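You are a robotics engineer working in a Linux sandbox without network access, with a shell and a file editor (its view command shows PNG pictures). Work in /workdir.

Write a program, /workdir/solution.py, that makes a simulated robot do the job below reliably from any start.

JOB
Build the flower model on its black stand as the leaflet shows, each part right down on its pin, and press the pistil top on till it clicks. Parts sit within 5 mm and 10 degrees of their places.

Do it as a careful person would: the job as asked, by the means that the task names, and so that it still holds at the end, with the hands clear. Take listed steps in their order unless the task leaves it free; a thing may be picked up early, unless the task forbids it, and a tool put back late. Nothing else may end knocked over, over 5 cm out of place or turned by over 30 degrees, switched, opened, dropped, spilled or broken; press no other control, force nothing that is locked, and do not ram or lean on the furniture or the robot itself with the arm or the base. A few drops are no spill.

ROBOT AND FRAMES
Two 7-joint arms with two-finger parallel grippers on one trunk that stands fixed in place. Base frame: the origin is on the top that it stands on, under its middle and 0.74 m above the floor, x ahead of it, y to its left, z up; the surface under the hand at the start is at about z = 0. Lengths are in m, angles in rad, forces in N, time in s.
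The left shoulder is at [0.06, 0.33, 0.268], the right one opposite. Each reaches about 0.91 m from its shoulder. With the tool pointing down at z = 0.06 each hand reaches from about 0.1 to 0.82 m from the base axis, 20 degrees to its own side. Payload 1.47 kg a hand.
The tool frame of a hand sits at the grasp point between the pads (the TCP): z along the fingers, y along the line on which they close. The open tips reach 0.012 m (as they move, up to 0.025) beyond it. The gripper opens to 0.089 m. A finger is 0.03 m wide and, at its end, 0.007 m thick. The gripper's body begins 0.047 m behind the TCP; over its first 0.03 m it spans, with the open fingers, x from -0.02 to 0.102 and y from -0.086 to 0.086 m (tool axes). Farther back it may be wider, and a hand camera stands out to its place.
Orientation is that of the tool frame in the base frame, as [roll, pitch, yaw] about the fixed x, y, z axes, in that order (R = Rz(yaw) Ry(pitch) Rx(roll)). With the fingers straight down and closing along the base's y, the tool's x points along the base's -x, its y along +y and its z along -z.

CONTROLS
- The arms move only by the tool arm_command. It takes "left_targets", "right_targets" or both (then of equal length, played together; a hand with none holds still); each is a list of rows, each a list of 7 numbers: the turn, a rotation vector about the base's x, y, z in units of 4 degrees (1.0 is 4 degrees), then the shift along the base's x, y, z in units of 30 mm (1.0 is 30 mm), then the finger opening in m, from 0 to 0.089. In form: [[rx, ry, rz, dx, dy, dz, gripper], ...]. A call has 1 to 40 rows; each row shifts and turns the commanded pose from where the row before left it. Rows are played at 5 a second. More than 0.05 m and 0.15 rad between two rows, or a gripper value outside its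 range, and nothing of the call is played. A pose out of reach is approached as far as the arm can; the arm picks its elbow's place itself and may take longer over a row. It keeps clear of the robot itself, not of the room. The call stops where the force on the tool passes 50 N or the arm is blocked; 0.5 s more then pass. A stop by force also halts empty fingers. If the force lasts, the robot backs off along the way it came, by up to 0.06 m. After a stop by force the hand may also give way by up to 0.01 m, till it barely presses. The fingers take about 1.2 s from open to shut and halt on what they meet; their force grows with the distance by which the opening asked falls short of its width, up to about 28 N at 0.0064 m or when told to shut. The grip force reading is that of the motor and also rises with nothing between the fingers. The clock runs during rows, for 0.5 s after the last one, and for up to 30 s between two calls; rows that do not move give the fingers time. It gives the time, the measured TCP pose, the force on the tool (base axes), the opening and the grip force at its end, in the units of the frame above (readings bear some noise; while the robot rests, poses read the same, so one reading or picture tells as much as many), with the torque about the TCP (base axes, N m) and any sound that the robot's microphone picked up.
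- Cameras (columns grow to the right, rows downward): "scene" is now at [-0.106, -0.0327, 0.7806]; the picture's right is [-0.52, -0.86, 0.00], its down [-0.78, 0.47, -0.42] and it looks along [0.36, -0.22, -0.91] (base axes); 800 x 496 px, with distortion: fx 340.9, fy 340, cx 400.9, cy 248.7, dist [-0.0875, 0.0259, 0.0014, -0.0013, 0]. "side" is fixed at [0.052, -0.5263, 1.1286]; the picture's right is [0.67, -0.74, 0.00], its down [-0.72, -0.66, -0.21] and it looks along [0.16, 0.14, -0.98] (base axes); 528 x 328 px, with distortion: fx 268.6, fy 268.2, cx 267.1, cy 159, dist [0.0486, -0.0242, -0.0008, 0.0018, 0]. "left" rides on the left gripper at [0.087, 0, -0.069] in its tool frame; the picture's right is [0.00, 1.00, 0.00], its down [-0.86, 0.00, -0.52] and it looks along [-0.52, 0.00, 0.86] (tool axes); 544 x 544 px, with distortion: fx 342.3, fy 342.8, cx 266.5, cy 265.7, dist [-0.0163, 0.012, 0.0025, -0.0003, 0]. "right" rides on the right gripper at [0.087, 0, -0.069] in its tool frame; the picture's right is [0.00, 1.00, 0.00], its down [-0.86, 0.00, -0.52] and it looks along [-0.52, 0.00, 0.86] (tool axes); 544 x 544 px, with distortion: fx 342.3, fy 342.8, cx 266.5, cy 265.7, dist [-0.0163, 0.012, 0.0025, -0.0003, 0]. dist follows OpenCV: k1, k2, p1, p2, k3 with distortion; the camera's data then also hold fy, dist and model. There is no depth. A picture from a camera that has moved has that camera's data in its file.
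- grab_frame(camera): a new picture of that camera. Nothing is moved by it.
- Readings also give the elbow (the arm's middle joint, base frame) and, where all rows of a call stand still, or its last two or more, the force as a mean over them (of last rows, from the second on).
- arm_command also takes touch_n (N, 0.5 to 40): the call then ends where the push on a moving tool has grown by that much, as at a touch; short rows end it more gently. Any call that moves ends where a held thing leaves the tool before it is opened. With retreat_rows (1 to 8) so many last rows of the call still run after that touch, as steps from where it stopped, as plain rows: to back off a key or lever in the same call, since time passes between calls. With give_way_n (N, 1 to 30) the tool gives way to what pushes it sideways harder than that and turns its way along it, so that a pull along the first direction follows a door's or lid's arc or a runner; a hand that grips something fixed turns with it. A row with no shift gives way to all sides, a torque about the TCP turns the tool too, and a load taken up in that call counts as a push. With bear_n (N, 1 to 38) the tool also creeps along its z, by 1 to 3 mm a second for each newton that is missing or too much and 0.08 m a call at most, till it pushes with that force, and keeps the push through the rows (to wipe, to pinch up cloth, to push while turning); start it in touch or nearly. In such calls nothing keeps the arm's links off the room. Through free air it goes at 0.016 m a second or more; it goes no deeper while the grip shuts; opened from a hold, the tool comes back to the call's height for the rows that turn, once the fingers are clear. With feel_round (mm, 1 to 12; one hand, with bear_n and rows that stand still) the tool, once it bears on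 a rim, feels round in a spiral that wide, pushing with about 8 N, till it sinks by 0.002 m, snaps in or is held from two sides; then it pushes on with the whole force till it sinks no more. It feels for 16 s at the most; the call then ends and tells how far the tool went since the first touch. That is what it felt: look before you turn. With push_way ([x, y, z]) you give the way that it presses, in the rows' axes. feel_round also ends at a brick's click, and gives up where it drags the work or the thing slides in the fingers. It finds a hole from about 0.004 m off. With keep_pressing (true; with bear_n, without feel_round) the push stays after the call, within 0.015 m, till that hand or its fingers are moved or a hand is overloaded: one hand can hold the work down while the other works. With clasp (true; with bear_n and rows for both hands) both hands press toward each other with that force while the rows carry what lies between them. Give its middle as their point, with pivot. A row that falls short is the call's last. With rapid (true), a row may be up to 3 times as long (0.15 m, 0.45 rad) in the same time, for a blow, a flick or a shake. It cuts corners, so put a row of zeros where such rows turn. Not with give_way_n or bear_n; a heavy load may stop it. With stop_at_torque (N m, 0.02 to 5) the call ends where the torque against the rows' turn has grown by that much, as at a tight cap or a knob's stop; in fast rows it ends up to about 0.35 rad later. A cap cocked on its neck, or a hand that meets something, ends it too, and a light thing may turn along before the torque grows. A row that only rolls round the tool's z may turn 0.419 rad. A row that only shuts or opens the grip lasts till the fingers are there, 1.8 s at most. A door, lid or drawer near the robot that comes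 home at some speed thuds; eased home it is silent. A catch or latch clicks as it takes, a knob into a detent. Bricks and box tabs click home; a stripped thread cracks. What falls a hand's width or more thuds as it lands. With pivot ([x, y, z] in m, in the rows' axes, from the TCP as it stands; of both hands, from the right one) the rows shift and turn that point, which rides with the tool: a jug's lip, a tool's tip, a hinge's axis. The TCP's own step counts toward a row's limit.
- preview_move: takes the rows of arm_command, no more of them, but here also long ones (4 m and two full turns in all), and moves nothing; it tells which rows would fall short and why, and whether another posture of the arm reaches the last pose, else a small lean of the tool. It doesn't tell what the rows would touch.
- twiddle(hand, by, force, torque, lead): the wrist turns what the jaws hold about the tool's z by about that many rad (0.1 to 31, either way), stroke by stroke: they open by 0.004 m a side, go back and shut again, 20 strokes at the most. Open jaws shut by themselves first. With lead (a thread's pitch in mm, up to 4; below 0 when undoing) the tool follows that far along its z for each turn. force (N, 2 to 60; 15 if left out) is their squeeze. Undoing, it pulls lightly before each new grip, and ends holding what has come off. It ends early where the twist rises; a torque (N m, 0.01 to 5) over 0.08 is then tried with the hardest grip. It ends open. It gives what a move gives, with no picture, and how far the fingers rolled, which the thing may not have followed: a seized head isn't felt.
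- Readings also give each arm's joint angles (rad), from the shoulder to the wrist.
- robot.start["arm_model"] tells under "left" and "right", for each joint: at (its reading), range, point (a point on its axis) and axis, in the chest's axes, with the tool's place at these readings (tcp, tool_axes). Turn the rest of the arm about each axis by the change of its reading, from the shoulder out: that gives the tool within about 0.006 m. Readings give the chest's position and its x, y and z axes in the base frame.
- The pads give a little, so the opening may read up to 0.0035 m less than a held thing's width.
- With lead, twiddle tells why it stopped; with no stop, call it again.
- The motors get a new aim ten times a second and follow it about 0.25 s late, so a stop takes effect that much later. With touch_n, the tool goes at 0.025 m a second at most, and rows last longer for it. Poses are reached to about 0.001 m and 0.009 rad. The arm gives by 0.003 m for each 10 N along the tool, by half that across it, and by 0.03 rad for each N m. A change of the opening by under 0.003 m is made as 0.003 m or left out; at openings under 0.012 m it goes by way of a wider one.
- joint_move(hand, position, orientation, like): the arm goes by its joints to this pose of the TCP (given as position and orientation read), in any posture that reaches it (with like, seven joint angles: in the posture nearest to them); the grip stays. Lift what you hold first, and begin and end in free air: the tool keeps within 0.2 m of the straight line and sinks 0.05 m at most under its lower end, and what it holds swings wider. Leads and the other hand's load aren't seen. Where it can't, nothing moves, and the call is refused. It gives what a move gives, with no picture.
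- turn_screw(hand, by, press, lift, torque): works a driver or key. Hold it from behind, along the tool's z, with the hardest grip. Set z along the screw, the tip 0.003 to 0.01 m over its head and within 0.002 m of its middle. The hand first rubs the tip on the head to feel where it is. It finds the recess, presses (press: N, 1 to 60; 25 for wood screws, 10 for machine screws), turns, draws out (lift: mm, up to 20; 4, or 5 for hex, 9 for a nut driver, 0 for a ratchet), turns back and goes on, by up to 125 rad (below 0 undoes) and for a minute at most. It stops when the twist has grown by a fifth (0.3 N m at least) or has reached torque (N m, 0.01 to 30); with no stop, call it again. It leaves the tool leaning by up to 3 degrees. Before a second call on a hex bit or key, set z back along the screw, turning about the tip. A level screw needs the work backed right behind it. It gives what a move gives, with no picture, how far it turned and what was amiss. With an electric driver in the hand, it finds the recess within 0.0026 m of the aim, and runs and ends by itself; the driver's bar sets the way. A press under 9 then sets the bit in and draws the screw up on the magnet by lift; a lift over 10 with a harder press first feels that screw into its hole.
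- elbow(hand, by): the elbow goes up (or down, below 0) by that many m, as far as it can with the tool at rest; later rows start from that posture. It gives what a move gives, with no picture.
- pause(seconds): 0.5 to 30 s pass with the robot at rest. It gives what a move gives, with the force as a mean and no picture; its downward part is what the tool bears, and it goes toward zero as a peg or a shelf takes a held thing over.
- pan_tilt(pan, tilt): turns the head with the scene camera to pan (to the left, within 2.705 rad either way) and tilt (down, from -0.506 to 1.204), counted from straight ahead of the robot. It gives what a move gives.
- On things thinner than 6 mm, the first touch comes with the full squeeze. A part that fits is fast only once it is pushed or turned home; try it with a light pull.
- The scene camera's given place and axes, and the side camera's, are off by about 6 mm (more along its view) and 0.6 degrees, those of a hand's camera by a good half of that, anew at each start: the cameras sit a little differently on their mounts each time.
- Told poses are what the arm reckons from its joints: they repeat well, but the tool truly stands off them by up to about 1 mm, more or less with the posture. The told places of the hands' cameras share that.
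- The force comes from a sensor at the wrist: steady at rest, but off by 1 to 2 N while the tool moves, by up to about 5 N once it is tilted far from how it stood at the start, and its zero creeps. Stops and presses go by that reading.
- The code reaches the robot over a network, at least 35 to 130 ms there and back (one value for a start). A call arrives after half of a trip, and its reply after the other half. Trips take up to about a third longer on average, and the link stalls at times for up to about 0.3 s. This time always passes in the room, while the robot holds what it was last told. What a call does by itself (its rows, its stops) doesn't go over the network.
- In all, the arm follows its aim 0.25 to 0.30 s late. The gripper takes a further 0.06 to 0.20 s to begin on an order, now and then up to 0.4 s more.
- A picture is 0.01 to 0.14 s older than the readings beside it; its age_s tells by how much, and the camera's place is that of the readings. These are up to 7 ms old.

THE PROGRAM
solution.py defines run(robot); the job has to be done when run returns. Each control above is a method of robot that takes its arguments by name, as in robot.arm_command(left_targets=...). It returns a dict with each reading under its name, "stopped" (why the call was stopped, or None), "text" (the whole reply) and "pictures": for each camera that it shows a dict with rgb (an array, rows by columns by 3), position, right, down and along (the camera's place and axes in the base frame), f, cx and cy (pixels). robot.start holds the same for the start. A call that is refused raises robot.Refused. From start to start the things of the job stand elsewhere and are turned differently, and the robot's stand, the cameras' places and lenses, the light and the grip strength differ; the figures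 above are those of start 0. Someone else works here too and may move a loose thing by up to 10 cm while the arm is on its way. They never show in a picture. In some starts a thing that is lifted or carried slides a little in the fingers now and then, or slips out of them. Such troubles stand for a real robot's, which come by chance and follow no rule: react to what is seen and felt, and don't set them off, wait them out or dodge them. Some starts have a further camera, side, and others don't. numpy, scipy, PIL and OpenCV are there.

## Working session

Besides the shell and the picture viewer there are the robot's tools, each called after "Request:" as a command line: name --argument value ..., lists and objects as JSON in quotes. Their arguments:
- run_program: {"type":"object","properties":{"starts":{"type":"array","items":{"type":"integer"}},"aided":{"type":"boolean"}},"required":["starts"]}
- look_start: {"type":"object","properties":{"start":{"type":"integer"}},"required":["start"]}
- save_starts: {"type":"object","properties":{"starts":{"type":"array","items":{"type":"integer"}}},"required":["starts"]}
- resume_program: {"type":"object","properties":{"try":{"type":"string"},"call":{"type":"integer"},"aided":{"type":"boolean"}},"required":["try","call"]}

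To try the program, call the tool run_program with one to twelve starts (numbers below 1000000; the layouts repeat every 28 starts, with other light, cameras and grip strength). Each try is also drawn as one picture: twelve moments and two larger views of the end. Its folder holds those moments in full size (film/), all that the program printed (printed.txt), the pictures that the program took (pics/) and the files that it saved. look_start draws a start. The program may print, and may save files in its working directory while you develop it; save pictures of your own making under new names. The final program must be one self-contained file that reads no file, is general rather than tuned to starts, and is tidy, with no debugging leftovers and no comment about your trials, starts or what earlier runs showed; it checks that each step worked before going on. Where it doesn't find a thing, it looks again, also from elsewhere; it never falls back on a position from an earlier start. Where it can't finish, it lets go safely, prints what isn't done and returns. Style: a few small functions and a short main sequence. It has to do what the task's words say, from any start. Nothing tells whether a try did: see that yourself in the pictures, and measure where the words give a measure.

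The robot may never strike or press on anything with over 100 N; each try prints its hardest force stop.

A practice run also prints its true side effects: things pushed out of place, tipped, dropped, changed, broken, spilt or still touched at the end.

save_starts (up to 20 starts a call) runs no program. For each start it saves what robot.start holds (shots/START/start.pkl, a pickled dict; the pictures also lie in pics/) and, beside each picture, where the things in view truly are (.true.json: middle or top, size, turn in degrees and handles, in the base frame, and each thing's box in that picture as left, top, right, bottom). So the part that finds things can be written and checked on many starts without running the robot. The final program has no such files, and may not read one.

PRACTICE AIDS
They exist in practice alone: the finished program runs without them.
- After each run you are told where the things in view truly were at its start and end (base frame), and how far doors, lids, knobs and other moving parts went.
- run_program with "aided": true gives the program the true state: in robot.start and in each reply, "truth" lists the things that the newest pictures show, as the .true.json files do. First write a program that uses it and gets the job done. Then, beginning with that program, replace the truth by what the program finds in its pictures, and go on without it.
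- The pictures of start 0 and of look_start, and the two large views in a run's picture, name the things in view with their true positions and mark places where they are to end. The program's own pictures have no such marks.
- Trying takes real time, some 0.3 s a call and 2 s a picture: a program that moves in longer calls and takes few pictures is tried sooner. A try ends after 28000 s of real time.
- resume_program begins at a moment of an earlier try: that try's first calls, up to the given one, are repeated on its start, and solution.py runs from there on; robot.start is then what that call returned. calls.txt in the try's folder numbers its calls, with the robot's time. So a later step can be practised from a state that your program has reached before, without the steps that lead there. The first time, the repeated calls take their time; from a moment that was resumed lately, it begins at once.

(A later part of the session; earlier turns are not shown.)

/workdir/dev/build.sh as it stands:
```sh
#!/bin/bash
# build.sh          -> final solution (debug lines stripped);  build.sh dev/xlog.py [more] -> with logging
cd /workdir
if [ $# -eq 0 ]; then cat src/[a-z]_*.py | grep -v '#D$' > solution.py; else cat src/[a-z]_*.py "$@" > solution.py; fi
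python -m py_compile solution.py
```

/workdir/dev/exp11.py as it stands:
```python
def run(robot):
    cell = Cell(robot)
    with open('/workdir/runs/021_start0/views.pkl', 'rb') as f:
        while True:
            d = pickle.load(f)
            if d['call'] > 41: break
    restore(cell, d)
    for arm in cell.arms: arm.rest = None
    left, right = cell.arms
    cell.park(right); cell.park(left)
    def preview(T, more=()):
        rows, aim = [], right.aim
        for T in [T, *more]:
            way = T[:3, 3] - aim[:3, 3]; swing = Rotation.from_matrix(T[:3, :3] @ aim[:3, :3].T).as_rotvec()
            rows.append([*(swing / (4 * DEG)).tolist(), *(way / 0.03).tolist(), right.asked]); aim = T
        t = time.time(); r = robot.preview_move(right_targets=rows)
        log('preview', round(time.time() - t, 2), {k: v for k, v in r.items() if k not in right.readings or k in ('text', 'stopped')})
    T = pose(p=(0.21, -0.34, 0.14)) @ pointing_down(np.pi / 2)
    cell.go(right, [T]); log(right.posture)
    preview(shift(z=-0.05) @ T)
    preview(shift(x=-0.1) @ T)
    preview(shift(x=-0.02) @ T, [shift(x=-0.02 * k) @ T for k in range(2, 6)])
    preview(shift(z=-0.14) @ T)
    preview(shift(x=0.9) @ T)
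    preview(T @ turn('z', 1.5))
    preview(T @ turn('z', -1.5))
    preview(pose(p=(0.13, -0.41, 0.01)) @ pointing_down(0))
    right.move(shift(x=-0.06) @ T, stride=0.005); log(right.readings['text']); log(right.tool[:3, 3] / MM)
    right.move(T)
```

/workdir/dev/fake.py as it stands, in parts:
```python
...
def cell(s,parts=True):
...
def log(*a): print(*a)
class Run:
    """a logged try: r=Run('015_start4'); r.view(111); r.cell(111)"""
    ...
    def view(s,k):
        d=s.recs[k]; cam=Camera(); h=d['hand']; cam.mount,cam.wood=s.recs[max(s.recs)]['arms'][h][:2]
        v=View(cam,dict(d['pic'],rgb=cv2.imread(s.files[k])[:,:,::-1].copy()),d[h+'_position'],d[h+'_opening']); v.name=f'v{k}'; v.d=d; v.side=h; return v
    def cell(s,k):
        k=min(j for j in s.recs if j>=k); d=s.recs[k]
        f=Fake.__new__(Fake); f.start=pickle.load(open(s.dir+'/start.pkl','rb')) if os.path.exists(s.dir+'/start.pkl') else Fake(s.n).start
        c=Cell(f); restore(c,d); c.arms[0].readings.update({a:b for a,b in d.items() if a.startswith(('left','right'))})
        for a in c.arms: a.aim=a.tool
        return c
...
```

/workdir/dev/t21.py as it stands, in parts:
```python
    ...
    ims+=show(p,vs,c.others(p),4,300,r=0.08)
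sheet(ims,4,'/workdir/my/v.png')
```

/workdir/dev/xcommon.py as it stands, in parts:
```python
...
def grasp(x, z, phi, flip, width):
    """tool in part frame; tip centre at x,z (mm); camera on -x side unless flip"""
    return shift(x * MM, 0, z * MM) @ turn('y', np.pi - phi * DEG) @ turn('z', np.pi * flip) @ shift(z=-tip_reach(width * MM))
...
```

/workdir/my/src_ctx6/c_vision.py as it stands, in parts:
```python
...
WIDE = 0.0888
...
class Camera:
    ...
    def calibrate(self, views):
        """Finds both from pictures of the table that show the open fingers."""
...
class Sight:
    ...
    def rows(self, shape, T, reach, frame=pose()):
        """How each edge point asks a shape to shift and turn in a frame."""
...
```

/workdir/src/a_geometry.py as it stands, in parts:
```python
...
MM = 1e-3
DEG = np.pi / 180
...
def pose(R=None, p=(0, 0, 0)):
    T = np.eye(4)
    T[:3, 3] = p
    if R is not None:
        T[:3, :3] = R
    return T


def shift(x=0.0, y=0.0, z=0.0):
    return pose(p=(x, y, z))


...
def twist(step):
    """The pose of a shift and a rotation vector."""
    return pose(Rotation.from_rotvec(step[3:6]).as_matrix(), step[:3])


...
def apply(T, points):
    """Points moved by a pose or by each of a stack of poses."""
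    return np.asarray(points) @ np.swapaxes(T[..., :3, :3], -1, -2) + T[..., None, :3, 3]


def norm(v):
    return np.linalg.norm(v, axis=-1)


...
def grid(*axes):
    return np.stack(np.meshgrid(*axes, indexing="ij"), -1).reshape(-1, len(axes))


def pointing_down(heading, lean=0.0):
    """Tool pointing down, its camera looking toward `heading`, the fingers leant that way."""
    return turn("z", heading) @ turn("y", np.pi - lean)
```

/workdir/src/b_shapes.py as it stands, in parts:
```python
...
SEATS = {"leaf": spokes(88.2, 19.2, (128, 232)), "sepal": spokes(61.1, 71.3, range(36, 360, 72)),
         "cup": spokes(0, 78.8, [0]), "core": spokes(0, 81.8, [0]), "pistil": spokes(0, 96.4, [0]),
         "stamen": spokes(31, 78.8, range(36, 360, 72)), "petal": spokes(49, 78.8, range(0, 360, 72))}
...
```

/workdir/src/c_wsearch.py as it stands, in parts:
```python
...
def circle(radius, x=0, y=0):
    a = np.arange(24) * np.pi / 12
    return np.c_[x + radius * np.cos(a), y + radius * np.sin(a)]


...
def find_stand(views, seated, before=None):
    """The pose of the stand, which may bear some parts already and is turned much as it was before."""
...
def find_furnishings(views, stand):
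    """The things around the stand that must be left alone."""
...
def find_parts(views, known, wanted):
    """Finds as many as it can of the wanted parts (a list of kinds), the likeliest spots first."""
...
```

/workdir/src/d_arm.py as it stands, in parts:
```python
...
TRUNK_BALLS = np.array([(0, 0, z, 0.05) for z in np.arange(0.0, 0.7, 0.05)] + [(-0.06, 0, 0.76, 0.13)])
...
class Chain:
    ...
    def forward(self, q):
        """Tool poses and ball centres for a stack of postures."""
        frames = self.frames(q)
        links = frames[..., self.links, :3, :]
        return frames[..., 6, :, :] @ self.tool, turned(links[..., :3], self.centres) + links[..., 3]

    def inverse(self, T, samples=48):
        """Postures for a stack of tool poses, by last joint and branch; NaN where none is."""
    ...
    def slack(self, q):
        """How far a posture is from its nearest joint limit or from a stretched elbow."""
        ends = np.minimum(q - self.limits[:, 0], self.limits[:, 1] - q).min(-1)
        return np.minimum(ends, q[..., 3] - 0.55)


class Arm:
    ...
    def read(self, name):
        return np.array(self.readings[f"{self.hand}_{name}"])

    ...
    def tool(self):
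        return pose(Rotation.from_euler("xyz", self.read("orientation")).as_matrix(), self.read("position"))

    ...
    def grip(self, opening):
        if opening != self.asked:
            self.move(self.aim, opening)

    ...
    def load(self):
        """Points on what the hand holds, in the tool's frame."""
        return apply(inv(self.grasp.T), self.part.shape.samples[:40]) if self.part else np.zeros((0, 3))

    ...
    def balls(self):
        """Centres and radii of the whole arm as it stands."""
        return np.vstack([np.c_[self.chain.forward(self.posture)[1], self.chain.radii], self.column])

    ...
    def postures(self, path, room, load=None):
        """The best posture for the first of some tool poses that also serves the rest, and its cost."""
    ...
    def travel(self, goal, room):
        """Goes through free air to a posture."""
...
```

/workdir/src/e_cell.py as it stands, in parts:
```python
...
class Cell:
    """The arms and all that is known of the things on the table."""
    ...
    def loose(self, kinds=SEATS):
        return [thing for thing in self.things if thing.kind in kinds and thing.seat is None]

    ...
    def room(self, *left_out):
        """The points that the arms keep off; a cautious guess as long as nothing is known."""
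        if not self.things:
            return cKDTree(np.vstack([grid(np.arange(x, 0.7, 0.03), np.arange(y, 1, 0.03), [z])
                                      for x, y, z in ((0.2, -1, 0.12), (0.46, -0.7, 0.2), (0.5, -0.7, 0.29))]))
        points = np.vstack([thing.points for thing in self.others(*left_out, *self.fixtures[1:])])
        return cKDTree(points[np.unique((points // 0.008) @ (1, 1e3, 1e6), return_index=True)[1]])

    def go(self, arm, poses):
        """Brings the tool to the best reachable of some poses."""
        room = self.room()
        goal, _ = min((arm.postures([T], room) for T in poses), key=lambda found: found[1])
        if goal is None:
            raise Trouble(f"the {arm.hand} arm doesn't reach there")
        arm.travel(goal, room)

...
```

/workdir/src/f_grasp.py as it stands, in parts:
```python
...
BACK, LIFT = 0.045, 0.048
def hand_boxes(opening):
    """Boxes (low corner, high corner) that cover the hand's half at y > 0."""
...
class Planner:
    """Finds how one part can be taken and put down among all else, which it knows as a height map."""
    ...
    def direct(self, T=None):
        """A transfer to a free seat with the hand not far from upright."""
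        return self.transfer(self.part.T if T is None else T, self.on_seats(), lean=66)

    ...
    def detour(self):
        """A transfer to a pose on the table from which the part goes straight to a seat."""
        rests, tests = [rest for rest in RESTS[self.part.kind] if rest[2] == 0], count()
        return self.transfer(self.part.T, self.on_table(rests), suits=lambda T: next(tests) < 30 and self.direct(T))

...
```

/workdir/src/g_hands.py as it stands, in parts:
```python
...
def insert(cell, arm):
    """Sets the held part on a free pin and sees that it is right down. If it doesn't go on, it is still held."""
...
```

```bash
cd /workdir/dev && cat > t22.py <<'E'
"""ball gaps at the places where the arm fell short"""
from fake import *
import re
for d in sorted(glob.glob('/workdir/runs/021_start*')):
    if not os.path.exists(d+'/log.txt'): continue
    L=open(d+'/log.txt').read().split('\n'); r=None
    for i,l in enumerate(L):
        if ('ASTRAY' in l or 'near the robot' in l) and ' before ' in L[i-1]:
            r=r or Run(os.path.basename(d)); k=int(L[i-1].split()[0]); rec=r.recs[k]; c=r.cell(k); arm=c.arms[rec['hand']=='right']
            off=np.array([float(x) for x in re.findall(r'-?\d+\.?\d*',l.split('[')[1].split(']')[0])])*MM if 'ASTRAY' in l else np.array([0,0,0.015])
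            back=0.4 if int(l.split()[0])==k+1 else 1
            T=pose(p=off)@arm.tool@shift(z=back*BACK)
            q=arm.chain.inverse(T[None],400)[0]; q=q[np.nanargmin(np.abs(q-arm.posture).max(1))]
            C=arm.chain.forward(q)[1]; R=arm.chain.radii
            B=np.vstack([np.c_[C,R][:6],arm.column,TRUNK_BALLS])
            G=norm(C[11:,None]-B[:,:3])-R[11:,None]-B[:,3]
            o=np.dstack(np.unravel_index(np.argsort(G.ravel())[:3],G.shape))[0]
            print(d[-2:],k,np.round(q,2).tolist(),'slack %.2f'%arm.chain.slack(q),[(int(a+11),int(b),round(G[a,b]*1000)) for a,b in o],np.round(T[:3,3]-arm.chain.shoulder,2))
print(arm.chain.limits.tolist(), arm.chain.links)
E
python t22.py; python - <<'E'
import sys; sys.path.insert(0,'/workdir/dev')
from fake import *
r=Run('021_start0'); c=r.cell(45); a=c.arms[1]
for x in (0.21,0.25): print(x,[round(a.postures([pose(p=(x,-0.34,0.14))@pointing_down(h)],c.room())[1],1) for h in np.arange(8)*np.pi/4])
E
```

```text
t0 444 [-1.65, 0.51, 1.55, 2.84, 2.39, -0.93, 0.48] slack 0.32 [(25, 7, 5), (23, 8, 12), (23, 7, 13)] [ 0.1 -0.1 -0.2]
t0 466 [-0.01, 0.41, -1.48, 2.75, -2.55, -0.9, -0.4] slack 0.41 [(19, 9, 8), (19, 8, 15), (24, 7, 17)] [ 0.1 -0.1 -0.2]
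t0 487 [0.46, -0.87, -1.5, 2.81, 2.44, -0.88, -1.62] slack 0.35 [(25, 7, 7), (23, 7, 15), (25, 6, 17)] [ 0.1 -0.1 -0.2]
t0 512 [-1.15, 0.66, 1.24, 2.74, 2.34, -1.11, -2.57] slack 0.42 [(24, 7, 4), (22, 7, 13), (22, 8, 15)] [ 0.1 -0.1 -0.2]
t1 421 [-1.26, 0.38, 1.33, 2.77, 2.51, -0.83, 0.34] slack 0.39 [(25, 7, 17), (19, 8, 20), (19, 9, 23)] [ 0.1 -0.1 -0.2]
13 55 [1.25, -0.31, -0.46, 2.94, 2.84, -0.48, 1.32] slack 0.21 [(13, 0, -2), (14, 0, 8), (22, 7, 12)] [ 0.1  0.1 -0.2]
t2 122 [-1.08, -0.3, 0.81, 2.89, -2.69, -0.5, -1.3] slack 0.27 [(13, 1, 0), (14, 1, 10), (19, 8, 15)] [ 0.1 -0.  -0.2]
t2 138 [-1.01, -0.41, 0.68, 2.88, -2.7, -0.63, 1.01] slack 0.28 [(22, 8, 2), (14, 1, 7), (15, 1, 8)] [ 0.1 -0.  -0.2]
t2 152 [-0.86, -0.27, 0.62, 2.88, -2.81, -0.5, -1.92] slack 0.24 [(23, 7, 7), (23, 8, 8), (13, 1, 9)] [ 0.1 -0.  -0.2]
t4 457 [0.05, -0.24, 0.16, 2.84, -2.96, -0.75, -2.87] slack 0.10 [(25, 7, 11), (23, 8, 11), (21, 9, 17)] [ 0.1  0.1 -0.2]
t4 487 [1.46, 0.44, -1.6, 2.79, -2.51, -0.94, -0.38] slack 0.37 [(24, 7, 9), (19, 9, 12), (22, 8, 16)] [ 0.1  0.1 -0.2]
t4 506 [0.94, 0.49, 0.45, 2.09, -0.14, 0.22, -0.31] slack 1.06 [(11, 15, 56), (11, 16, 56), (11, 14, 71)] [ 0.1 -0.6 -0.2]
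t4 525 [1.2, -0.17, -0.21, 2.86, 2.93, -0.65, 2.87] slack 0.13 [(24, 7, 7), (22, 8, 9), (22, 7, 17)] [ 0.1  0.1 -0.2]
t8 429 [1.01, 0.47, 1.57, 2.84, 2.38, -1.02, 0.31] slack 0.32 [(23, 8, -2), (25, 7, 8), (23, 7, 11)] [-0.   0.1 -0.2]
t8 459 [1.02, 0.43, 1.56, 2.84, 2.4, -0.99, 0.28] slack 0.32 [(23, 8, -3), (25, 7, 7), (23, 7, 9)] [-0.   0.1 -0.2]
t8 527 [2.63, 0.35, -2.13, 2.9, -2.51, -0.86, 0.01] slack 0.26 [(22, 8, -12), (15, 0, -8), (14, 0, -6)] [ 0.   0.1 -0.2]
t8 618 [0.4, -0.14, 0.22, 2.85, -2.75, -0.72, -2.76] slack 0.30 [(23, 8, -11), (23, 7, 4), (25, 7, 6)] [ 0.   0.1 -0.2]
t8 668 [-2.12, -0.45, -1.59, 2.84, 2.39, -0.99, 0.3] slack 0.32 [(23, 8, -3), (25, 7, 7), (23, 7, 8)] [-0.   0.1 -0.2]
t8 708 [1.01, 0.56, 1.51, 2.87, 2.25, -1.04, -2.76] slack 0.29 [(22, 8, 1), (22, 7, 5), (24, 7, 14)] [-0.   0.1 -0.2]
[[-3.05433, 3.05433], [-2.02458, 2.05949], [-3.05433, 3.05433], [-0.05236, 3.15905], [-3.05433, 3.05433], [-1.65806, 3.10669], [-3.05433, 3.05433]] [0 0 1 1 1 2 2 2 3 3 4 4 4 6 6 6 6 6 6 6 6 6 6 6 6 6 6]
0.21 [inf, np.float64(2.0), inf, np.float64(1.9), np.float64(2.0), np.float64(2.0), inf, np.float64(2.0)]
0.25 [np.float64(1.9), np.float64(1.0), np.float64(1.1), np.float64(0.9), np.float64(1.1), np.float64(1.1), np.float64(1.2), np.float64(1.1)]
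```

```bash
cd /workdir && sed -i 's|T = pose(p=(0.21, -0.34, 0.14)) @ pointing_down(np.pi / 2)|T = pose(p=(0.21, -0.34, 0.14)) @ pointing_down(np.pi)|' dev/exp11.py && dev/build.sh dev/xlog.py dev/exp11.py
```

```text
(no output)
```

Request:
run_program --starts '[0]'

```text
start 0: the program ran to its end; ended at 20 s after 17 calls; force stops 0; side effects: none; picture: runs/023_start0/film.png
truly, at the start (base frame, m): flower model stand middle [0.367, -0.257, 0.058], turned 82.0 degrees; model leaf middle [0.383, 0.127, 0.014], turned 123.0 degrees; model leaf middle [0.094, -0.551, 0.009], turned -3.0 degrees; narrow sepal middle [0.449, -0.421, 0.016], turned -7.0 degrees; model petal middle [0.131, 0.109, 0.005], turned -33.0 degrees; stamen middle [0.338, -0.433, 0.042], turned -88.0 degrees; narrow sepal middle [0.425, -0.485, 0.027], turned 2.0 degrees; model petal middle [0.283, 0.004, 0.036], turned 4.0 degrees; narrow sepal middle [0.437, -0.576, 0.02], turned 142.0 degrees; model petal middle [0.289, -0.079, 0.036], turned 4.0 degrees; narrow sepal middle [0.175, -0.664, 0.01], turned 37.0 degrees; model petal middle [0.398, 0.012, 0.036], turned 4.0 degrees; stamen middle [0.342, -0.55, 0.042], turned -88.0 degrees; narrow sepal middle [0.427, -0.675, 0.016], turned -119.0 degrees; model petal middle [0.404, -0.07, 0.036], turned 4.0 degrees; stamen middle [0.343, -0.589, 0.042], turned -88.0 degrees
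truly, at the end (base frame, m): flower model stand middle [0.367, -0.257, 0.058], turned 82.0 degrees; model leaf middle [0.383, 0.127, 0.014], turned 123.0 degrees; model leaf middle [0.094, -0.551, 0.009], turned -3.0 degrees; narrow sepal middle [0.449, -0.421, 0.016], turned -7.0 degrees; model petal middle [0.131, 0.109, 0.005], turned -33.0 degrees; narrow sepal middle [0.425, -0.485, 0.027], turned 2.0 degrees; model petal middle [0.283, 0.004, 0.036], turned 4.0 degrees; narrow sepal middle [0.437, -0.576, 0.02], turned 142.0 degrees; model petal middle [0.289, -0.079, 0.036], turned 4.0 degrees; narrow sepal middle [0.175, -0.664, 0.01], turned 37.0 degrees; model petal middle [0.398, 0.012, 0.036], turned 4.0 degrees; stamen middle [0.342, -0.55, 0.042], turned -88.0 degrees; narrow sepal middle [0.427, -0.675, 0.016], turned -119.0 degrees; model petal middle [0.404, -0.07, 0.036], turned 4.0 degrees; stamen middle [0.343, -0.589, 0.042], turned -88.0 degrees; ovary cup middle [0.173, -0.282, 0.008], turned -40.0 degrees
```

```bash
cd /workdir && cat runs/023_start0/log.txt | cut -c1-900
```

```text
7 16 [-0.6 -0.5  0.4  2.8 -2.9 -0.9  2.7]
7 16 preview 0.17 {'stopped': None, 'text': 'every row is in reach', 'every row is in reach': ''}
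7 16 preview 0.32 {'stopped': None, 'text': "right hand would fall short: row 1 (row 1: the arm would meet the robot's body; short by 0.087 m and 0.0 rad; no clear posture reaches the last pose from here)", 'right hand would fall short': "row 1 (row 1: the arm would meet the robot's body; short by 0.087 m and 0.0 rad; no clear posture reaches the last pose from here)"}
7 16 preview 0.28 {'stopped': None, 'text': "right hand would fall short: row 2, 3, 4, 5 (row 2: the arm would meet the robot's body; short by 0.01 m and 0.0 rad; no clear posture reaches the last pose from here)", 'right hand would fall short': "row 2, 3, 4, 5 (row 2: the arm would meet the robot's body; short by 0.01 m and 0.0 rad; no clear posture reaches the last pose from here)"}
7 16 preview 0.36 {'stopped': None, 'text': "right hand would fall short: row 1 (row 1: the arm would meet the robot's body; short by 0.022 m and 0.0 rad; another posture of the arm reaches the last pose)", 'right hand would fall short': "row 1 (row 1: the arm would meet the robot's body; short by 0.022 m and 0.0 rad; another posture of the arm reaches the last pose)"}
7 16 preview 0.73 {'stopped': None, 'text': 'right hand would fall short: row 1 (row 1: joint 6 at its end (1 is at the shoulder); short by 0.486 m and 0.0 rad; no clear posture reaches the last pose from here)', 'right hand would fall short': 'row 1 (row 1: joint 6 at its end (1 is at the shoulder); short by 0.486 m and 0.0 rad; no clear posture reaches the last pose from here)'}
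7 16 preview 0.6 {'stopped': None, 'text': "right hand would fall short: row 1 (row 1: the arm would meet the robot's body; short by 0.0 m and 1.012 rad; another posture of the arm reaches the last pose)", 'right hand would fall short': "row 1 (row 1: the arm would meet the robot's body; short by 0.0 m and 1.012 rad; another posture of the arm reaches the last pose)"}
7 16 preview 0.52 {'stopped': None, 'text': "right hand would fall short: row 1 (row 1: the arm would meet the robot's body; short by 0.0 m and 0.209 rad; no clear posture reaches the last pose from here; it does with the tool turned by [0.017, 0.262, 0.0] rad about the base axes)", 'right hand would fall short': "row 1 (row 1: the arm would meet the robot's body; short by 0.0 m and 0.209 rad; no clear posture reaches the last pose from here; it does with the tool turned by [0.017, 0.262, 0.0] rad about the base axes)"}
7 16 preview 1.02 {'stopped': None, 'text': "right hand would fall short: row 1 (row 1: the arm would meet the robot's body; short by 0.131 m and 2.443 rad; no clear posture reaches the last pose from here)", 'right hand would fall short': "row 1 (row 1: the arm would meet the robot's body; short by 0.131 m and 2.443 rad; no clear posture reaches the last pose from here)"}
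8 18   ASTRAY [30.  -0.1  0. ] clock: 18.5 | left_position: [0.1211, 0.7001, 0.3798] | left_orientation: [-3.138, 0.004, -0.789] | left_ft_force: [-0.1, -0.1, 0.3] | left_wrist_torque: [0.0, 0.0, 0.0] | left_opening: 0.0887 | left_grip_force: 0.0 | left_joint angles: [-1.129, -0.347, -0.22, 1.946, -0.077, 1.532, -2.121] | left_elbow: [0.028, 0.2
8 18 clock: 18.5
left_position: [0.1211, 0.7001, 0.3798]
left_orientation: [-3.138, 0.004, -0.789]
left_ft_force: [-0.1, -0.1, 0.3]
left_wrist_torque: [0.0, 0.0, 0.0]
left_opening: 0.0887
left_grip_force: 0.0
left_joint angles: [-1.129, -0.347, -0.22, 1.946, -0.077, 1.532, -2.121]
left_elbow: [0.028, 0.2881, 0.5611]
right_position: [0.18, -0.3401, 0.14]
right_orientation: [-3.142, -0.004, -0.003]
right_ft_force: [0.1, -0.1, 0.0]
right_wrist_torque: [0.03, 0.03, 0.0]
right_opening: 0.0887
right_grip_force: 0.0
right_joint angles: [-0.295, -0.602, 0.126, 2.84, -3.049, -0.899, 2.897]
right_elbow: [-0.056, -0.2879, 0.5391]
right hand out of reach, approached as far as the arm can: row 7 (row 7: the arm would meet the robot's body; short by 0.005 m and 0.0 rad)
right joints allow a turn about the tool's z of: [0.0, -0.175]
chest position: [0.0001, 0.0, 0.2682]
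chest axes: [[1.0, 0.0, 0.0], [0.0, 1.0, 0.0], [0.0, 0.0, 1.0]]
head pan, tilt: [-0.545, 1.134]
8 18 [ 180.  -340.1  140. ]
```

```bash
cd /workdir/dev && cat > t23.py <<'E'
"""poses near the right column for the preview oracle"""
from fake import *
r=Run('021_start0'); c=r.cell(45); rng=np.random.default_rng(1)
L,R=c.arms; sets=[]
def gap(arm,T):
    q=arm.chain.inverse(T[None],96)[0]; q=q[arm.chain.slack(q)>0.0]
    if not len(q): return -1
    C=arm.chain.forward(q)[1]; Rr=arm.chain.radii
    if arm is R:
        up=np.concatenate([C[:,:6],np.broadcast_to(Rr[:6,None],(len(q),6,1))],-1)
        g1=(norm(C[:,11:,None]-up[:,None,:,:3])-Rr[11:,None]-up[:,None,:,3]).min((1,2)); B=np.vstack([arm.column,TRUNK_BALLS])
    else: g1=9; B=np.vstack([R.bulk,TRUNK_BALLS])
    g2=(norm(C[:,(11 if arm is R else 4):,None]-B[:,:3])-Rr[(11 if arm is R else 4):,None]-B[:,3]).min((1,2))
    return np.minimum(g1,g2).max()
for arm,n,op in ((R,450,WIDE),(R,450,0.03),(R,450,0.03),(L,350,0.03)):
    P=[]
    while len(P)<n:
        a=rng.uniform(-110,110)*DEG; rad=rng.uniform(0.08,0.2); z=rng.choice([rng.uniform(0,0.03),rng.uniform(0,0.13)])
        p=np.r_[R.chain.shoulder[:2]+rad*np.array([np.cos(a),np.sin(a)]),z]
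        if arm is L and rng.random()<0.4: p=np.r_[rng.uniform(0,0.2),rng.uniform(-0.25,0.0),z]
        b=rng.uniform(0,6.3); T=pose(p=p)@twist(np.r_[0,0,0,rng.uniform(0,50)*DEG*np.array([np.cos(b),np.sin(b),0])])@pointing_down(rng.uniform(0,6.3))
        if -0.025<gap(arm,T)<0.04: P.append(T)
    sets.append((arm.hand,op,P))
pickle.dump((sets,L.posture,R.rest,L.rest),open('/workdir/my/oracle.pkl','wb'))
E
python t23.py; cat > exp12.py <<'E'

def run(robot):
    import os
    cell = Cell(robot); left, right = cell.arms
    sets, _, rrest, lrest = pickle.load(open('/workdir/my/oracle.pkl', 'rb'))
    n = int(os.getcwd().split('start')[-1]) if 'start' in os.getcwd() else 0
    hand, opening, poses = sets[n % 4]
    right.travel(rrest, cell.room()); right.bulk = right.balls(); left.travel(lrest, cell.room()); left.bulk = left.balls()
    arm = cell.arms[hand == 'right']
    cell.go(arm, [pose(p=(0.36, -0.3 if hand == 'right' else 0.0, 0.3)) @ pointing_down(np.pi)])
    arm.grip(opening); out = []
    log(os.getcwd(), hand, opening)
    for T in poses:
        way = T[:3, 3] - arm.aim[:3, 3]; swing = Rotation.from_matrix(T[:3, :3] @ arm.aim[:3, :3].T).as_rotvec()
        r = robot.preview_move(**{hand + '_targets': [[*(swing / (4 * DEG)).tolist(), *(way / 0.03).tolist(), opening]]})
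        out.append((T, r['text']))
    pickle.dump((hand, opening, left.posture, right.posture, out), open('oracle.pkl', 'wb'))
E
cd /workdir; dev/build.sh dev/xlog.py dev/exp12.py
```

```text
(no output)
```

Request:
run_program --starts '[0,1,2,3]'

```text
start 0: the program ran to its end; ended at 41 s after 454 calls; force stops 0; side effects: none; picture: runs/024_start0/film.png
truly, at the start (base frame, m): flower model stand middle [0.367, -0.257, 0.058], turned 82.0 degrees; model leaf middle [0.383, 0.127, 0.014], turned 123.0 degrees; model leaf middle [0.094, -0.551, 0.009], turned -3.0 degrees; narrow sepal middle [0.449, -0.421, 0.016], turned -7.0 degrees; model petal middle [0.131, 0.109, 0.005], turned -33.0 degrees; stamen middle [0.338, -0.433, 0.042], turned -88.0 degrees; narrow sepal middle [0.425, -0.485, 0.027], turned 2.0 degrees; model petal middle [0.283, 0.004, 0.036], turned 4.0 degrees; narrow sepal middle [0.437, -0.576, 0.02], turned 142.0 degrees; model petal middle [0.289, -0.079, 0.036], turned 4.0 degrees; narrow sepal middle [0.175, -0.664, 0.01], turned 37.0 degrees; model petal middle [0.398, 0.012, 0.036], turned 4.0 degrees; stamen middle [0.342, -0.55, 0.042], turned -88.0 degrees; narrow sepal middle [0.427, -0.675, 0.016], turned -119.0 degrees; model petal middle [0.404, -0.07, 0.036], turned 4.0 degrees; stamen middle [0.343, -0.589, 0.042], turned -88.0 degrees
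truly, at the end (base frame, m): flower model stand middle [0.367, -0.257, 0.058], turned 82.0 degrees; model leaf middle [0.383, 0.127, 0.014], turned 123.0 degrees; model leaf middle [0.094, -0.551, 0.009], turned -3.0 degrees; narrow sepal middle [0.449, -0.421, 0.016], turned -7.0 degrees; model petal middle [0.131, 0.109, 0.005], turned -33.0 degrees; stamen middle [0.338, -0.433, 0.042], turned -88.0 degrees; narrow sepal middle [0.425, -0.485, 0.027], turned 2.0 degrees; model petal middle [0.283, 0.004, 0.036], turned 4.0 degrees; stamen middle [0.339, -0.472, 0.042], turned -88.0 degrees; narrow sepal middle [0.437, -0.576, 0.02], turned 142.0 degrees; model petal middle [0.289, -0.079, 0.036], turned 4.0 degrees; stamen middle [0.34, -0.511, 0.042], turned -88.0 degrees; narrow sepal middle [0.175, -0.664, 0.01], turned 37.0 degrees; model petal middle [0.398, 0.012, 0.036], turned 4.0 degrees; stamen middle [0.342, -0.55, 0.042], turned -88.0 degrees; narrow sepal middle [0.427, -0.675, 0.016], turned -119.0 degrees

start 1: the program ran to its end; ended at 40 s after 455 calls; force stops 0; side effects: none; picture: runs/024_start1/film.png
truly, at the start (base frame, m): flower model stand middle [0.318, -0.122, 0.058], turned -91.0 degrees; model leaf middle [0.425, 0.344, 0.009], turned 118.0 degrees; model leaf middle [0.147, -0.601, 0.009], turned 1.0 degrees; narrow sepal middle [0.114, -0.188, 0.01], turned -142.0 degrees; model petal middle [0.25, 0.248, 0.011], turned 128.0 degrees; stamen middle [0.323, -0.341, 0.042], turned -90.0 degrees; narrow sepal middle [0.253, -0.619, 0.01], turned -152.0 degrees; model petal middle [0.278, 0.125, 0.036], turned 0.0 degrees; stamen middle [0.323, -0.38, 0.042], turned -90.0 degrees; narrow sepal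 middle [0.441, -0.324, 0.011], turned 180.0 degrees; model petal middle [0.278, 0.042, 0.036], turned 0.0 degrees; stamen middle [0.323, -0.419, 0.042], turned -90.0 degrees; narrow sepal middle [0.146, -0.461, 0.01], turned 173.0 degrees; model petal middle [0.393, 0.125, 0.036], turned 0.0 degrees; stamen middle [0.323, -0.458, 0.042], turned -90.0 degrees; narrow sepal middle [0.499, -0.471, 0.01], turned 109.0 degrees
truly, at the end (base frame, m): flower model stand middle [0.318, -0.122, 0.058], turned -91.0 degrees; model leaf middle [0.425, 0.344, 0.009], turned 118.0 degrees; model leaf middle [0.147, -0.601, 0.009], turned 1.0 degrees; narrow sepal middle [0.114, -0.188, 0.01], turned -142.0 degrees; model petal middle [0.25, 0.248, 0.011], turned 128.0 degrees; stamen middle [0.323, -0.341, 0.042], turned -90.0 degrees; narrow sepal middle [0.253, -0.619, 0.01], turned -152.0 degrees; model petal middle [0.278, 0.125, 0.036], turned 0.0 degrees; stamen middle [0.323, -0.38, 0.042], turned -90.0 degrees; narrow sepal middle [0.441, -0.324, 0.011], turned 180.0 degrees; model petal middle [0.278, 0.042, 0.036], turned 0.0 degrees; stamen middle [0.323, -0.419, 0.042], turned -90.0 degrees; narrow sepal middle [0.146, -0.461, 0.01], turned 173.0 degrees; model petal middle [0.393, 0.125, 0.036], turned 0.0 degrees; stamen middle [0.323, -0.458, 0.042], turned -90.0 degrees; narrow sepal middle [0.499, -0.471, 0.01], turned 109.0 degrees

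start 2: the program ran to its end; ended at 39 s after 456 calls; force stops 0; side effects: none; picture: runs/024_start2/film.png
truly, at the start (base frame, m): flower model stand middle [0.315, -0.26, 0.058], turned -90.0 degrees; model leaf middle [0.429, 0.058, 0.019], turned -169.0 degrees; model leaf middle [0.204, -0.618, 0.02], turned -82.0 degrees; narrow sepal middle [0.456, -0.674, 0.01], turned 122.0 degrees; model petal middle [0.307, 0.091, 0.036], turned -1.0 degrees; stamen middle [0.308, -0.453, 0.042], turned -92.0 degrees; narrow sepal middle [0.381, -0.417, 0.016], turned 124.0 degrees; model petal middle [0.305, 0.008, 0.036], turned -1.0 degrees; stamen middle [0.307, -0.492, 0.042], turned -92.0 degrees; narrow sepal middle [0.46, -0.268, 0.01], turned 92.0 degrees; model petal middle [0.303, -0.075, 0.036], turned -1.0 degrees; stamen middle [0.305, -0.531, 0.042], turned -92.0 degrees; narrow sepal middle [0.34, -0.542, 0.02], turned -89.0 degrees; model petal middle [0.119, -0.159, 0.005], turned -101.0 degrees; stamen middle [0.304, -0.57, 0.042], turned -92.0 degrees; narrow sepal middle [0.175, -0.492, 0.01], turned -97.0 degrees
truly, at the end (base frame, m): flower model stand middle [0.315, -0.26, 0.058], turned -90.0 degrees; model leaf middle [0.429, 0.058, 0.019], turned -169.0 degrees; model leaf middle [0.204, -0.618, 0.02], turned -82.0 degrees; narrow sepal middle [0.456, -0.674, 0.01], turned 122.0 degrees; model petal middle [0.307, 0.091, 0.036], turned -1.0 degrees; stamen middle [0.308, -0.453, 0.042], turned -92.0 degrees; narrow sepal middle [0.381, -0.417, 0.016], turned 124.0 degrees; model petal middle [0.305, 0.008, 0.036], turned -1.0 degrees; stamen middle [0.307, -0.492, 0.042], turned -92.0 degrees; narrow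 sepal middle [0.46, -0.268, 0.01], turned 92.0 degrees; model petal middle [0.303, -0.075, 0.036], turned -1.0 degrees; stamen middle [0.305, -0.531, 0.042], turned -92.0 degrees; narrow sepal middle [0.34, -0.542, 0.02], turned -89.0 degrees; model petal middle [0.119, -0.159, 0.005], turned -101.0 degrees; stamen middle [0.304, -0.57, 0.042], turned -92.0 degrees; narrow sepal middle [0.175, -0.492, 0.01], turned -97.0 degrees

start 3: the program ran to its end; ended at 34 s after 357 calls; force stops 0; side effects: none; picture: runs/024_start3/film.png
truly, at the start (base frame, m): flower model stand middle [0.325, -0.435, 0.058], turned 171.0 degrees; model leaf middle [0.494, 0.027, 0.009], turned 36.0 degrees; model leaf middle [0.283, -0.833, 0.029], turned 0.0 degrees; narrow sepal middle [0.193, -0.898, 0.01], turned -21.0 degrees; model petal middle [0.275, -0.05, 0.011], turned 102.0 degrees; stamen middle [0.323, -0.641, 0.042], turned -90.0 degrees; narrow sepal middle [0.379, -0.589, 0.01], turned 21.0 degrees; model petal middle [0.043, -0.202, 0.005], turned 122.0 degrees; stamen middle [0.323, -0.68, 0.042], turned -90.0 degrees; narrow sepal middle [0.11, -0.468, 0.01], turned 105.0 degrees; model petal middle [0.278, -0.258, 0.036], turned 0.0 degrees; stamen middle [0.323, -0.719, 0.042], turned -90.0 degrees; narrow sepal middle [0.583, -0.709, 0.01], turned 69.0 degrees; model petal middle [0.393, -0.175, 0.036], turned 0.0 degrees; stamen middle [0.323, -0.758, 0.042], turned -90.0 degrees; narrow sepal middle [0.079, -0.596, 0.01], turned -123.0 degrees
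truly, at the end (base frame, m): flower model stand middle [0.325, -0.435, 0.058], turned 171.0 degrees; model leaf middle [0.494, 0.027, 0.009], turned 36.0 degrees; model leaf middle [0.283, -0.833, 0.029], turned 0.0 degrees; narrow sepal middle [0.193, -0.898, 0.01], turned -21.0 degrees; model petal middle [0.275, -0.05, 0.011], turned 102.0 degrees; stamen middle [0.323, -0.641, 0.042], turned -90.0 degrees; narrow sepal middle [0.379, -0.589, 0.01], turned 21.0 degrees; model petal middle [0.043, -0.202, 0.005], turned 122.0 degrees; stamen middle [0.323, -0.68, 0.042], turned -90.0 degrees; narrow sepal middle [0.11, -0.468, 0.01], turned 105.0 degrees; model petal middle [0.278, -0.258, 0.036], turned 0.0 degrees; stamen middle [0.323, -0.719, 0.042], turned -90.0 degrees; narrow sepal middle [0.583, -0.709, 0.01], turned 69.0 degrees; model petal middle [0.393, -0.175, 0.036], turned 0.0 degrees; stamen middle [0.323, -0.758, 0.042], turned -90.0 degrees; narrow sepal middle [0.079, -0.596, 0.01], turned -123.0 degrees
```

```bash
cd /workdir; cat runs/024_start*/log.txt | cut -c1-200; ls runs/024_start0
```

```text
4 9 /workdir/runs/024_start0 right 0.0888
5 11 /workdir/runs/024_start1 right 0.03
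6 12 /workdir/runs/024_start2 right 0.03
7 16 /workdir/runs/024_start3 left 0.03
calls.txt
film
film.png
log.txt
oracle.pkl
pics
printed.txt
solution.py
start.pkl
```

```bash
cd /workdir/dev && cat > t24.py <<'E'
from fake import *
from collections import Counter
import re
r=Run('021_start0'); c=r.cell(45); L,R=c.arms
def dense(op):
    pts=[];ids=[]
    for k,(lo,hi) in enumerate(hand_boxes(op)):
        g=grid(*[np.linspace(a,b,2+int((b-a)/0.006)) for a,b in zip(lo,hi)]); g=g[((g==lo)|(g==hi)).any(1)]
        pts+= [g,g*(1,-1,1)]; ids+=[k]*(2*len(g))
    return np.vstack(pts),np.array(ids)
D=[]
for s in range(4):
    hand,op,ql,qr,out=pickle.load(open(f'/workdir/runs/024_start{s}/oracle.pkl','rb'))
    P,ids=dense(op); arm=c.arms[hand=='right']
    cls=lambda t:'reach' if 'every row' in t else 'other' if 'another posture' in t else 'lean' if 'it does with' in t else 'no'
    print(hand,op,Counter(cls(t) for _,t in out),Counter(re.sub(r'[\d.]+','',t.split(': ')[2].split(';')[0]) for _,t in out if 'row 1' in t))
    for T,t in out:
        W=apply(T,P); rad=norm(W[:,:2]-R.chain.shoulder[:2]); low=W[:,2]<0.2
        per=[rad[low&(ids==k)].min(initial=0.3) for k in range(9)]; k=int(np.argmin(per)); i=np.where(low&(ids==k))[0][rad[low&(ids==k)].argmin()]
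        q=arm.chain.inverse(T[None],96)[0]; q=q[arm.chain.slack(q)>0.0]
        C=arm.chain.forward(q)[1]; Rr=arm.chain.radii
        if arm is R:
            up=np.concatenate([C[:,:6],np.broadcast_to(Rr[:6,None],(len(q),6,1))],-1)
            g=(norm(C[:,11:17,None]-up[:,None,:,:3])-Rr[11:17,None]-up[:,None,:,3]).min((1,2)).max()
        else:
            B=np.vstack([np.c_[R.chain.forward(qr)[1],Rr],TRUNK_BALLS]); g=(norm(C[:,4:,None]-B[:,:3])-Rr[4:,None]-B[:,3]).min((1,2)).max()
        D.append((s,cls(t) in('reach','other'),min(per)*1000,k,W[i,2]*1000,g*1000,W[:,2].min()*1000,np.degrees(np.arctan2(*(W[i,:2]-R.chain.shoulder[:2])[::-1]))))
D=np.array(D,float); np.save('/workdir/my/oracle.npy',D)
import matplotlib; matplotlib.use('Agg'); import matplotlib.pyplot as plt
f,ax=plt.subplots(2,3,figsize=(15,9)); ax=ax.ravel()
for a,m,t in ((ax[0],D[:,0]==0,'right wide'),(ax[1],(D[:,0]==1)|(D[:,0]==2),'right 30'),(ax[2],D[:,0]==3,'left')):
    a.scatter(D[m,2],D[m,5],c=np.where(D[m,1],'g','r'),s=10); a.set_title(t); a.set_xlabel('hand to axis'); a.set_ylabel('wrist gap'); a.set_xlim(20,130); a.set_ylim(-30,80); a.grid()
for a,m,t in ((ax[3],D[:,0]==0,'right wide'),(ax[4],(D[:,0]==1)|(D[:,0]==2),'right 30'),(ax[5],D[:,0]==3,'left')):
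    m=m&(D[:,5]>15)
    for k in range(9):
        for ok in (0,1):
            n=m&(D[:,3]==k)&(D[:,1]==ok)
            for d in D[n]: a.text(d[2],d[4],str(k),color='g' if ok else 'r',fontsize=9,clip_on=True)
    a.set_xlim(30,110); a.set_ylim(-10,200); a.grid()
plt.tight_layout(); plt.savefig('/workdir/my/v.png',dpi=90)
E
python t24.py
```

```text
right 0.0888 Counter({'lean': 182, 'other': 102, 'reach': 86, 'no': 80}) Counter({"the arm would meet the robot's body": 204, 'joint ,  at its end ( is at the shoulder)': 148, 'joint  at its end ( is at the shoulder)': 10, 'joint , ,  at its end ( is at the shoulder)': 2})
right 0.03 Counter({'lean': 145, 'other': 144, 'reach': 106, 'no': 55}) Counter({'joint ,  at its end ( is at the shoulder)': 176, "the arm would meet the robot's body": 149, 'joint  at its end ( is at the shoulder)': 18, 'joint , ,  at its end ( is at the shoulder)': 1})
right 0.03 Counter({'lean': 165, 'reach': 126, 'other': 115, 'no': 44}) Counter({'joint ,  at its end ( is at the shoulder)': 165, "the arm would meet the robot's body": 148, 'joint  at its end ( is at the shoulder)': 9, 'joint , ,  at its end ( is at the shoulder)': 2})
left 0.03 Counter({'reach': 156, 'lean': 129, 'other': 39, 'no': 26}) Counter({'the arm would meet the other arm': 107, "the arm would meet the robot's body": 82, 'joint  at its end ( is at the shoulder)': 5})Traceback (most recent call last):
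  File "/workdir/dev/t24.py", line 29, in <module>
    import matplotlib; matplotlib.use('Agg'); import matplotlib.pyplot as plt
    ^^^^^^^^^^^^^^^^^
ModuleNotFoundError: No module named 'matplotlib'
```

```bash
cd /workdir/dev && cat > plot.py <<'E'
import cv2,numpy as np
def scatter(x,y,ok,xl,yl,title,labels=None,S=460):
    im=np.full((S,S,3),255,np.uint8); px=lambda a,b:(int((a-xl[0])/(xl[1]-xl[0])*S),int(S-(b-yl[0])/(yl[1]-yl[0])*S))
    for a in range(int(xl[0]),int(xl[1]),10): cv2.line(im,px(a,yl[0]),px(a,yl[1]),(225,)*3); cv2.putText(im,str(a),(px(a,0)[0],S-3),0,0.35,(0,0,0))
    st=10 if yl[1]-yl[0]<150 else 20
    for b in range(int(yl[0]),int(yl[1]),st): cv2.line(im,px(xl[0],b),px(xl[1],b),(225,)*3); cv2.putText(im,str(b),(2,px(0,b)[1]),0,0.35,(0,0,0))
    for i,(a,b,o) in enumerate(zip(x,y,ok)):
        col=(0,160,0) if o else (0,0,230)
        if labels is None: cv2.circle(im,px(a,b),2,col,-1)
        else: cv2.putText(im,str(int(labels[i])),(px(a,b)[0]-3,px(a,b)[1]+3),0,0.35,col)
    cv2.putText(im,title,(40,14),0,0.5,(0,0,0)); return im
E
cat > t25.py <<'E'
from plot import *
D=np.load('/workdir/my/oracle.npy'); rows=[[],[]]
for m,t in ((D[:,0]==0,'right wide'),((D[:,0]==1)|(D[:,0]==2),'right 30'),(D[:,0]==3,'left')):
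    d=D[m]; rows[0].append(scatter(d[:,2],d[:,5],d[:,1],(20,130),(-30,60),t+': x hand-axis, y wrist gap'))
    d=D[m&(D[:,5]>(15 if t!='left' else -10))]; rows[1].append(scatter(d[:,2],d[:,4],d[:,1],(30,120),(-20,210),'y = height',d[:,3]))
cv2.imwrite('/workdir/my/v.png',np.vstack([np.hstack(r) for r in rows]))
E
python t25.py
```

```text
(no output)
```

View /workdir/my/v.png

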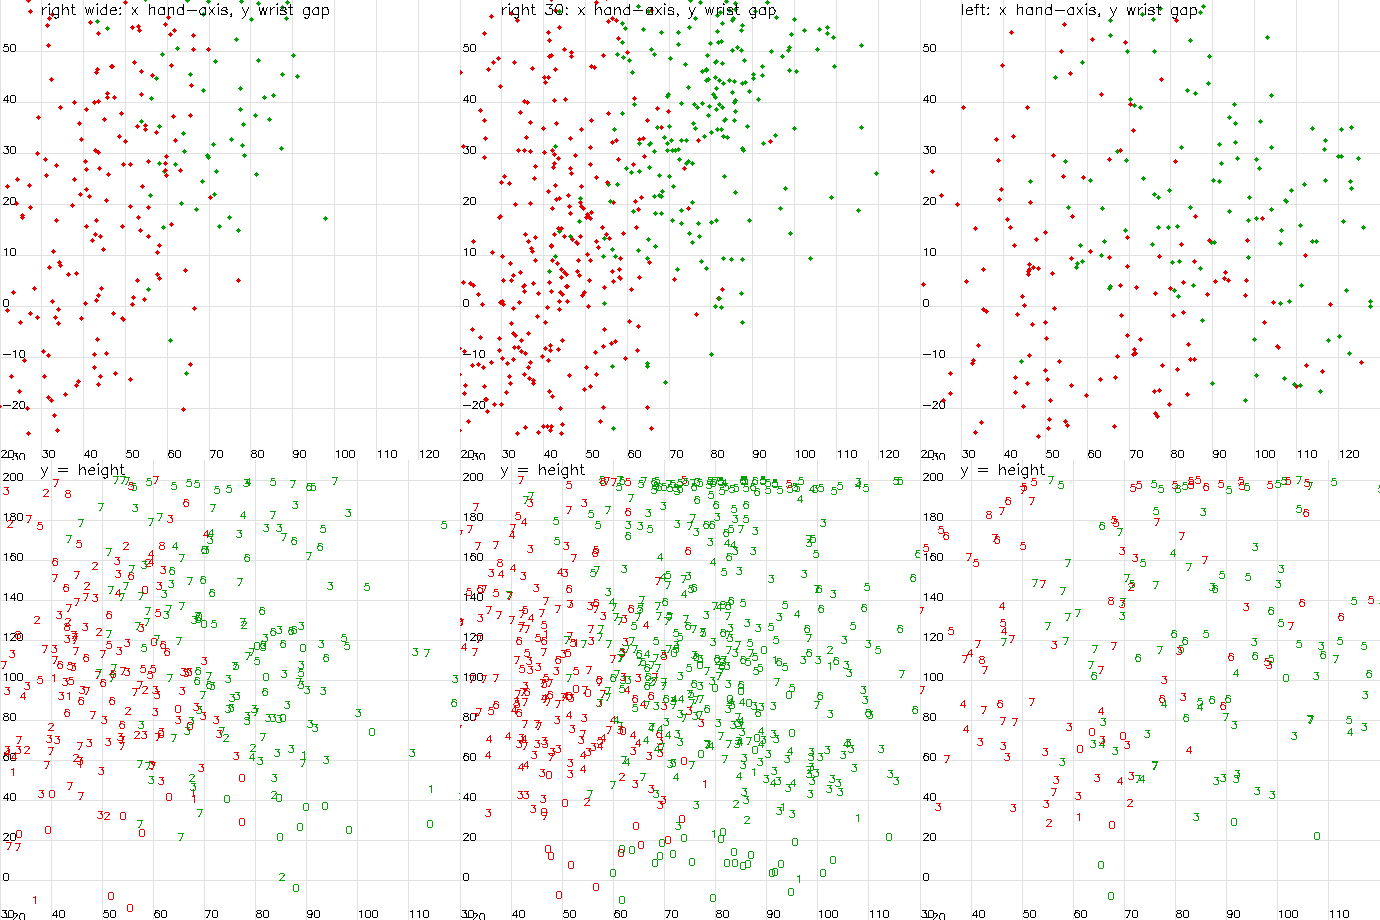

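```bash
cd /workdir
for f in runs/01[5-9]_*/log.txt runs/02[01]_*/log.txt; do grep -H -n "slipped\|left the tool\|has been moved\|no longer" $f | while IFS= read -r l; do n=$(echo "$l" | cut -d: -f2); g=$(head -$n $f | grep " grip " | tail -1 | cut -d' ' -f1,2); echo "$(echo $l | cut -c6-16) last grip $g | $(echo $l | cut -d: -f3- | cut -c1-75)"; done; done
cd dev; cat > t26.py <<'E'
import resource
from fake import *
m=lambda t:print(t,resource.getrusage(0).ru_maxrss//1024,'MB',round(time.process_time()))
m('import'); r=Run('021_start0'); vs=[r.view(k) for k in sorted(r.recs) if k<=40]; c=r.cell(45); m(f'{len(vs)} views')
vs[0].camera.calibrate(vs[:8]); m('cal')
T=find_stand(vs,[]); m('stand'); f=find_furnishings(vs,c.stand); m('furn')
P=find_parts(vs,[c.stand,*f.values()],[k for k in SEATS for _ in SEATS[k]]); m('parts')
for k in SEATS:
    for p in c.loose([k])[:2]:
        Planner(c,p).direct() or Planner(c,p).detour(); m(k)
E
OMP_NUM_THREADS=1 python t26.py
```

```text
015_start4/ last grip   |  102 215 TROUBLE a leaf has been moved
015_start4/ last grip   |  113 241 TROUBLE a leaf has been moved
015_start4/ last grip   |  124 267 TROUBLE a leaf has been moved
015_start4/ last grip   |  135 294 TROUBLE a leaf has been moved
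015_start4/ last grip   |  146 320 TROUBLE a leaf has been moved
017_start1/ last grip 99 218 | 115 242 TROUBLE a leaf is no longer where it was
017_start11 last grip 453 883 | 505 976 TROUBLE a pistil is no longer where it was
017_start12 last grip 360 662 | 393 731 TROUBLE a cup is no longer where it was
017_start3/ last grip 318 590 | 341 630 TROUBLE a sepal is no longer where it was
017_start3/ last grip 564 1099 | 588 1144 TROUBLE a cup is no longer where it was
017_start3/ last grip 703 1366 | 727 1409 TROUBLE the stand is no longer where it was
017_start3/ last grip 812 1557 | 844 1610 TROUBLE a stamen is no longer where it was
017_start4/ last grip 443 851 | 460 886 TROUBLE the stand is no longer where it was
017_start4/ last grip 540 1044 | 561 1076 TROUBLE a pistil is no longer where it was
017_start9/ last grip 192 428 | 228 476 TROUBLE a leaf is no longer where it was
019_start3/ last grip 51 87 | 100 197 STOP joint_move stopped (right hand): the held thing left the tool;
020_start11 last grip 92 211 | 110 250 TROUBLE a core is no longer where it was
021_start2/ last grip  | 55 115 TROUBLE a cup has been moved
021_start2/ last grip  | 70 154 TROUBLE a cup is no longer where it was
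021_start2/ last grip 175 412 | 179 420 STOP joint_move stopped (right hand): the held thing left the tool;
021_start2/ last grip 175 412 | 181 423 TROUBLE a leaf has slipped out
021_start4/ last grip 350 738 | 385 819 TROUBLE a core has been moved
021_start4/ last grip 350 738 | 404 854 TROUBLE a core is no longer where it was
021_start4/ last grip 1093 2588 | 1123 2638 TROUBLE the stand is no longer where it was
021_start6/ last grip 509 1075 | 510 1078 STOP arm_command stopped in row 12 (right hand): the held thing le
021_start6/ last grip 509 1075 | 525 1109 TROUBLE a pistil is no longer where it was
021_start6/ last grip 1377 2802 | 1492 3012 TROUBLE a petal is no longer where it was
import 153 MB 2
16 views 349 MB 3
cal 465 MB 3
stand 465 MB 4
furn 465 MB 6
parts 465 MB 41
leaf 465 MB 41
leaf 486 MB 62
sepal 486 MB 63
sepal 486 MB 63
cup 486 MB 68
core 486 MB 72
pistil 486 MB 75
stamen 486 MB 75
stamen 486 MB 75
petal 486 MB 77
petal 486 MB 77
```

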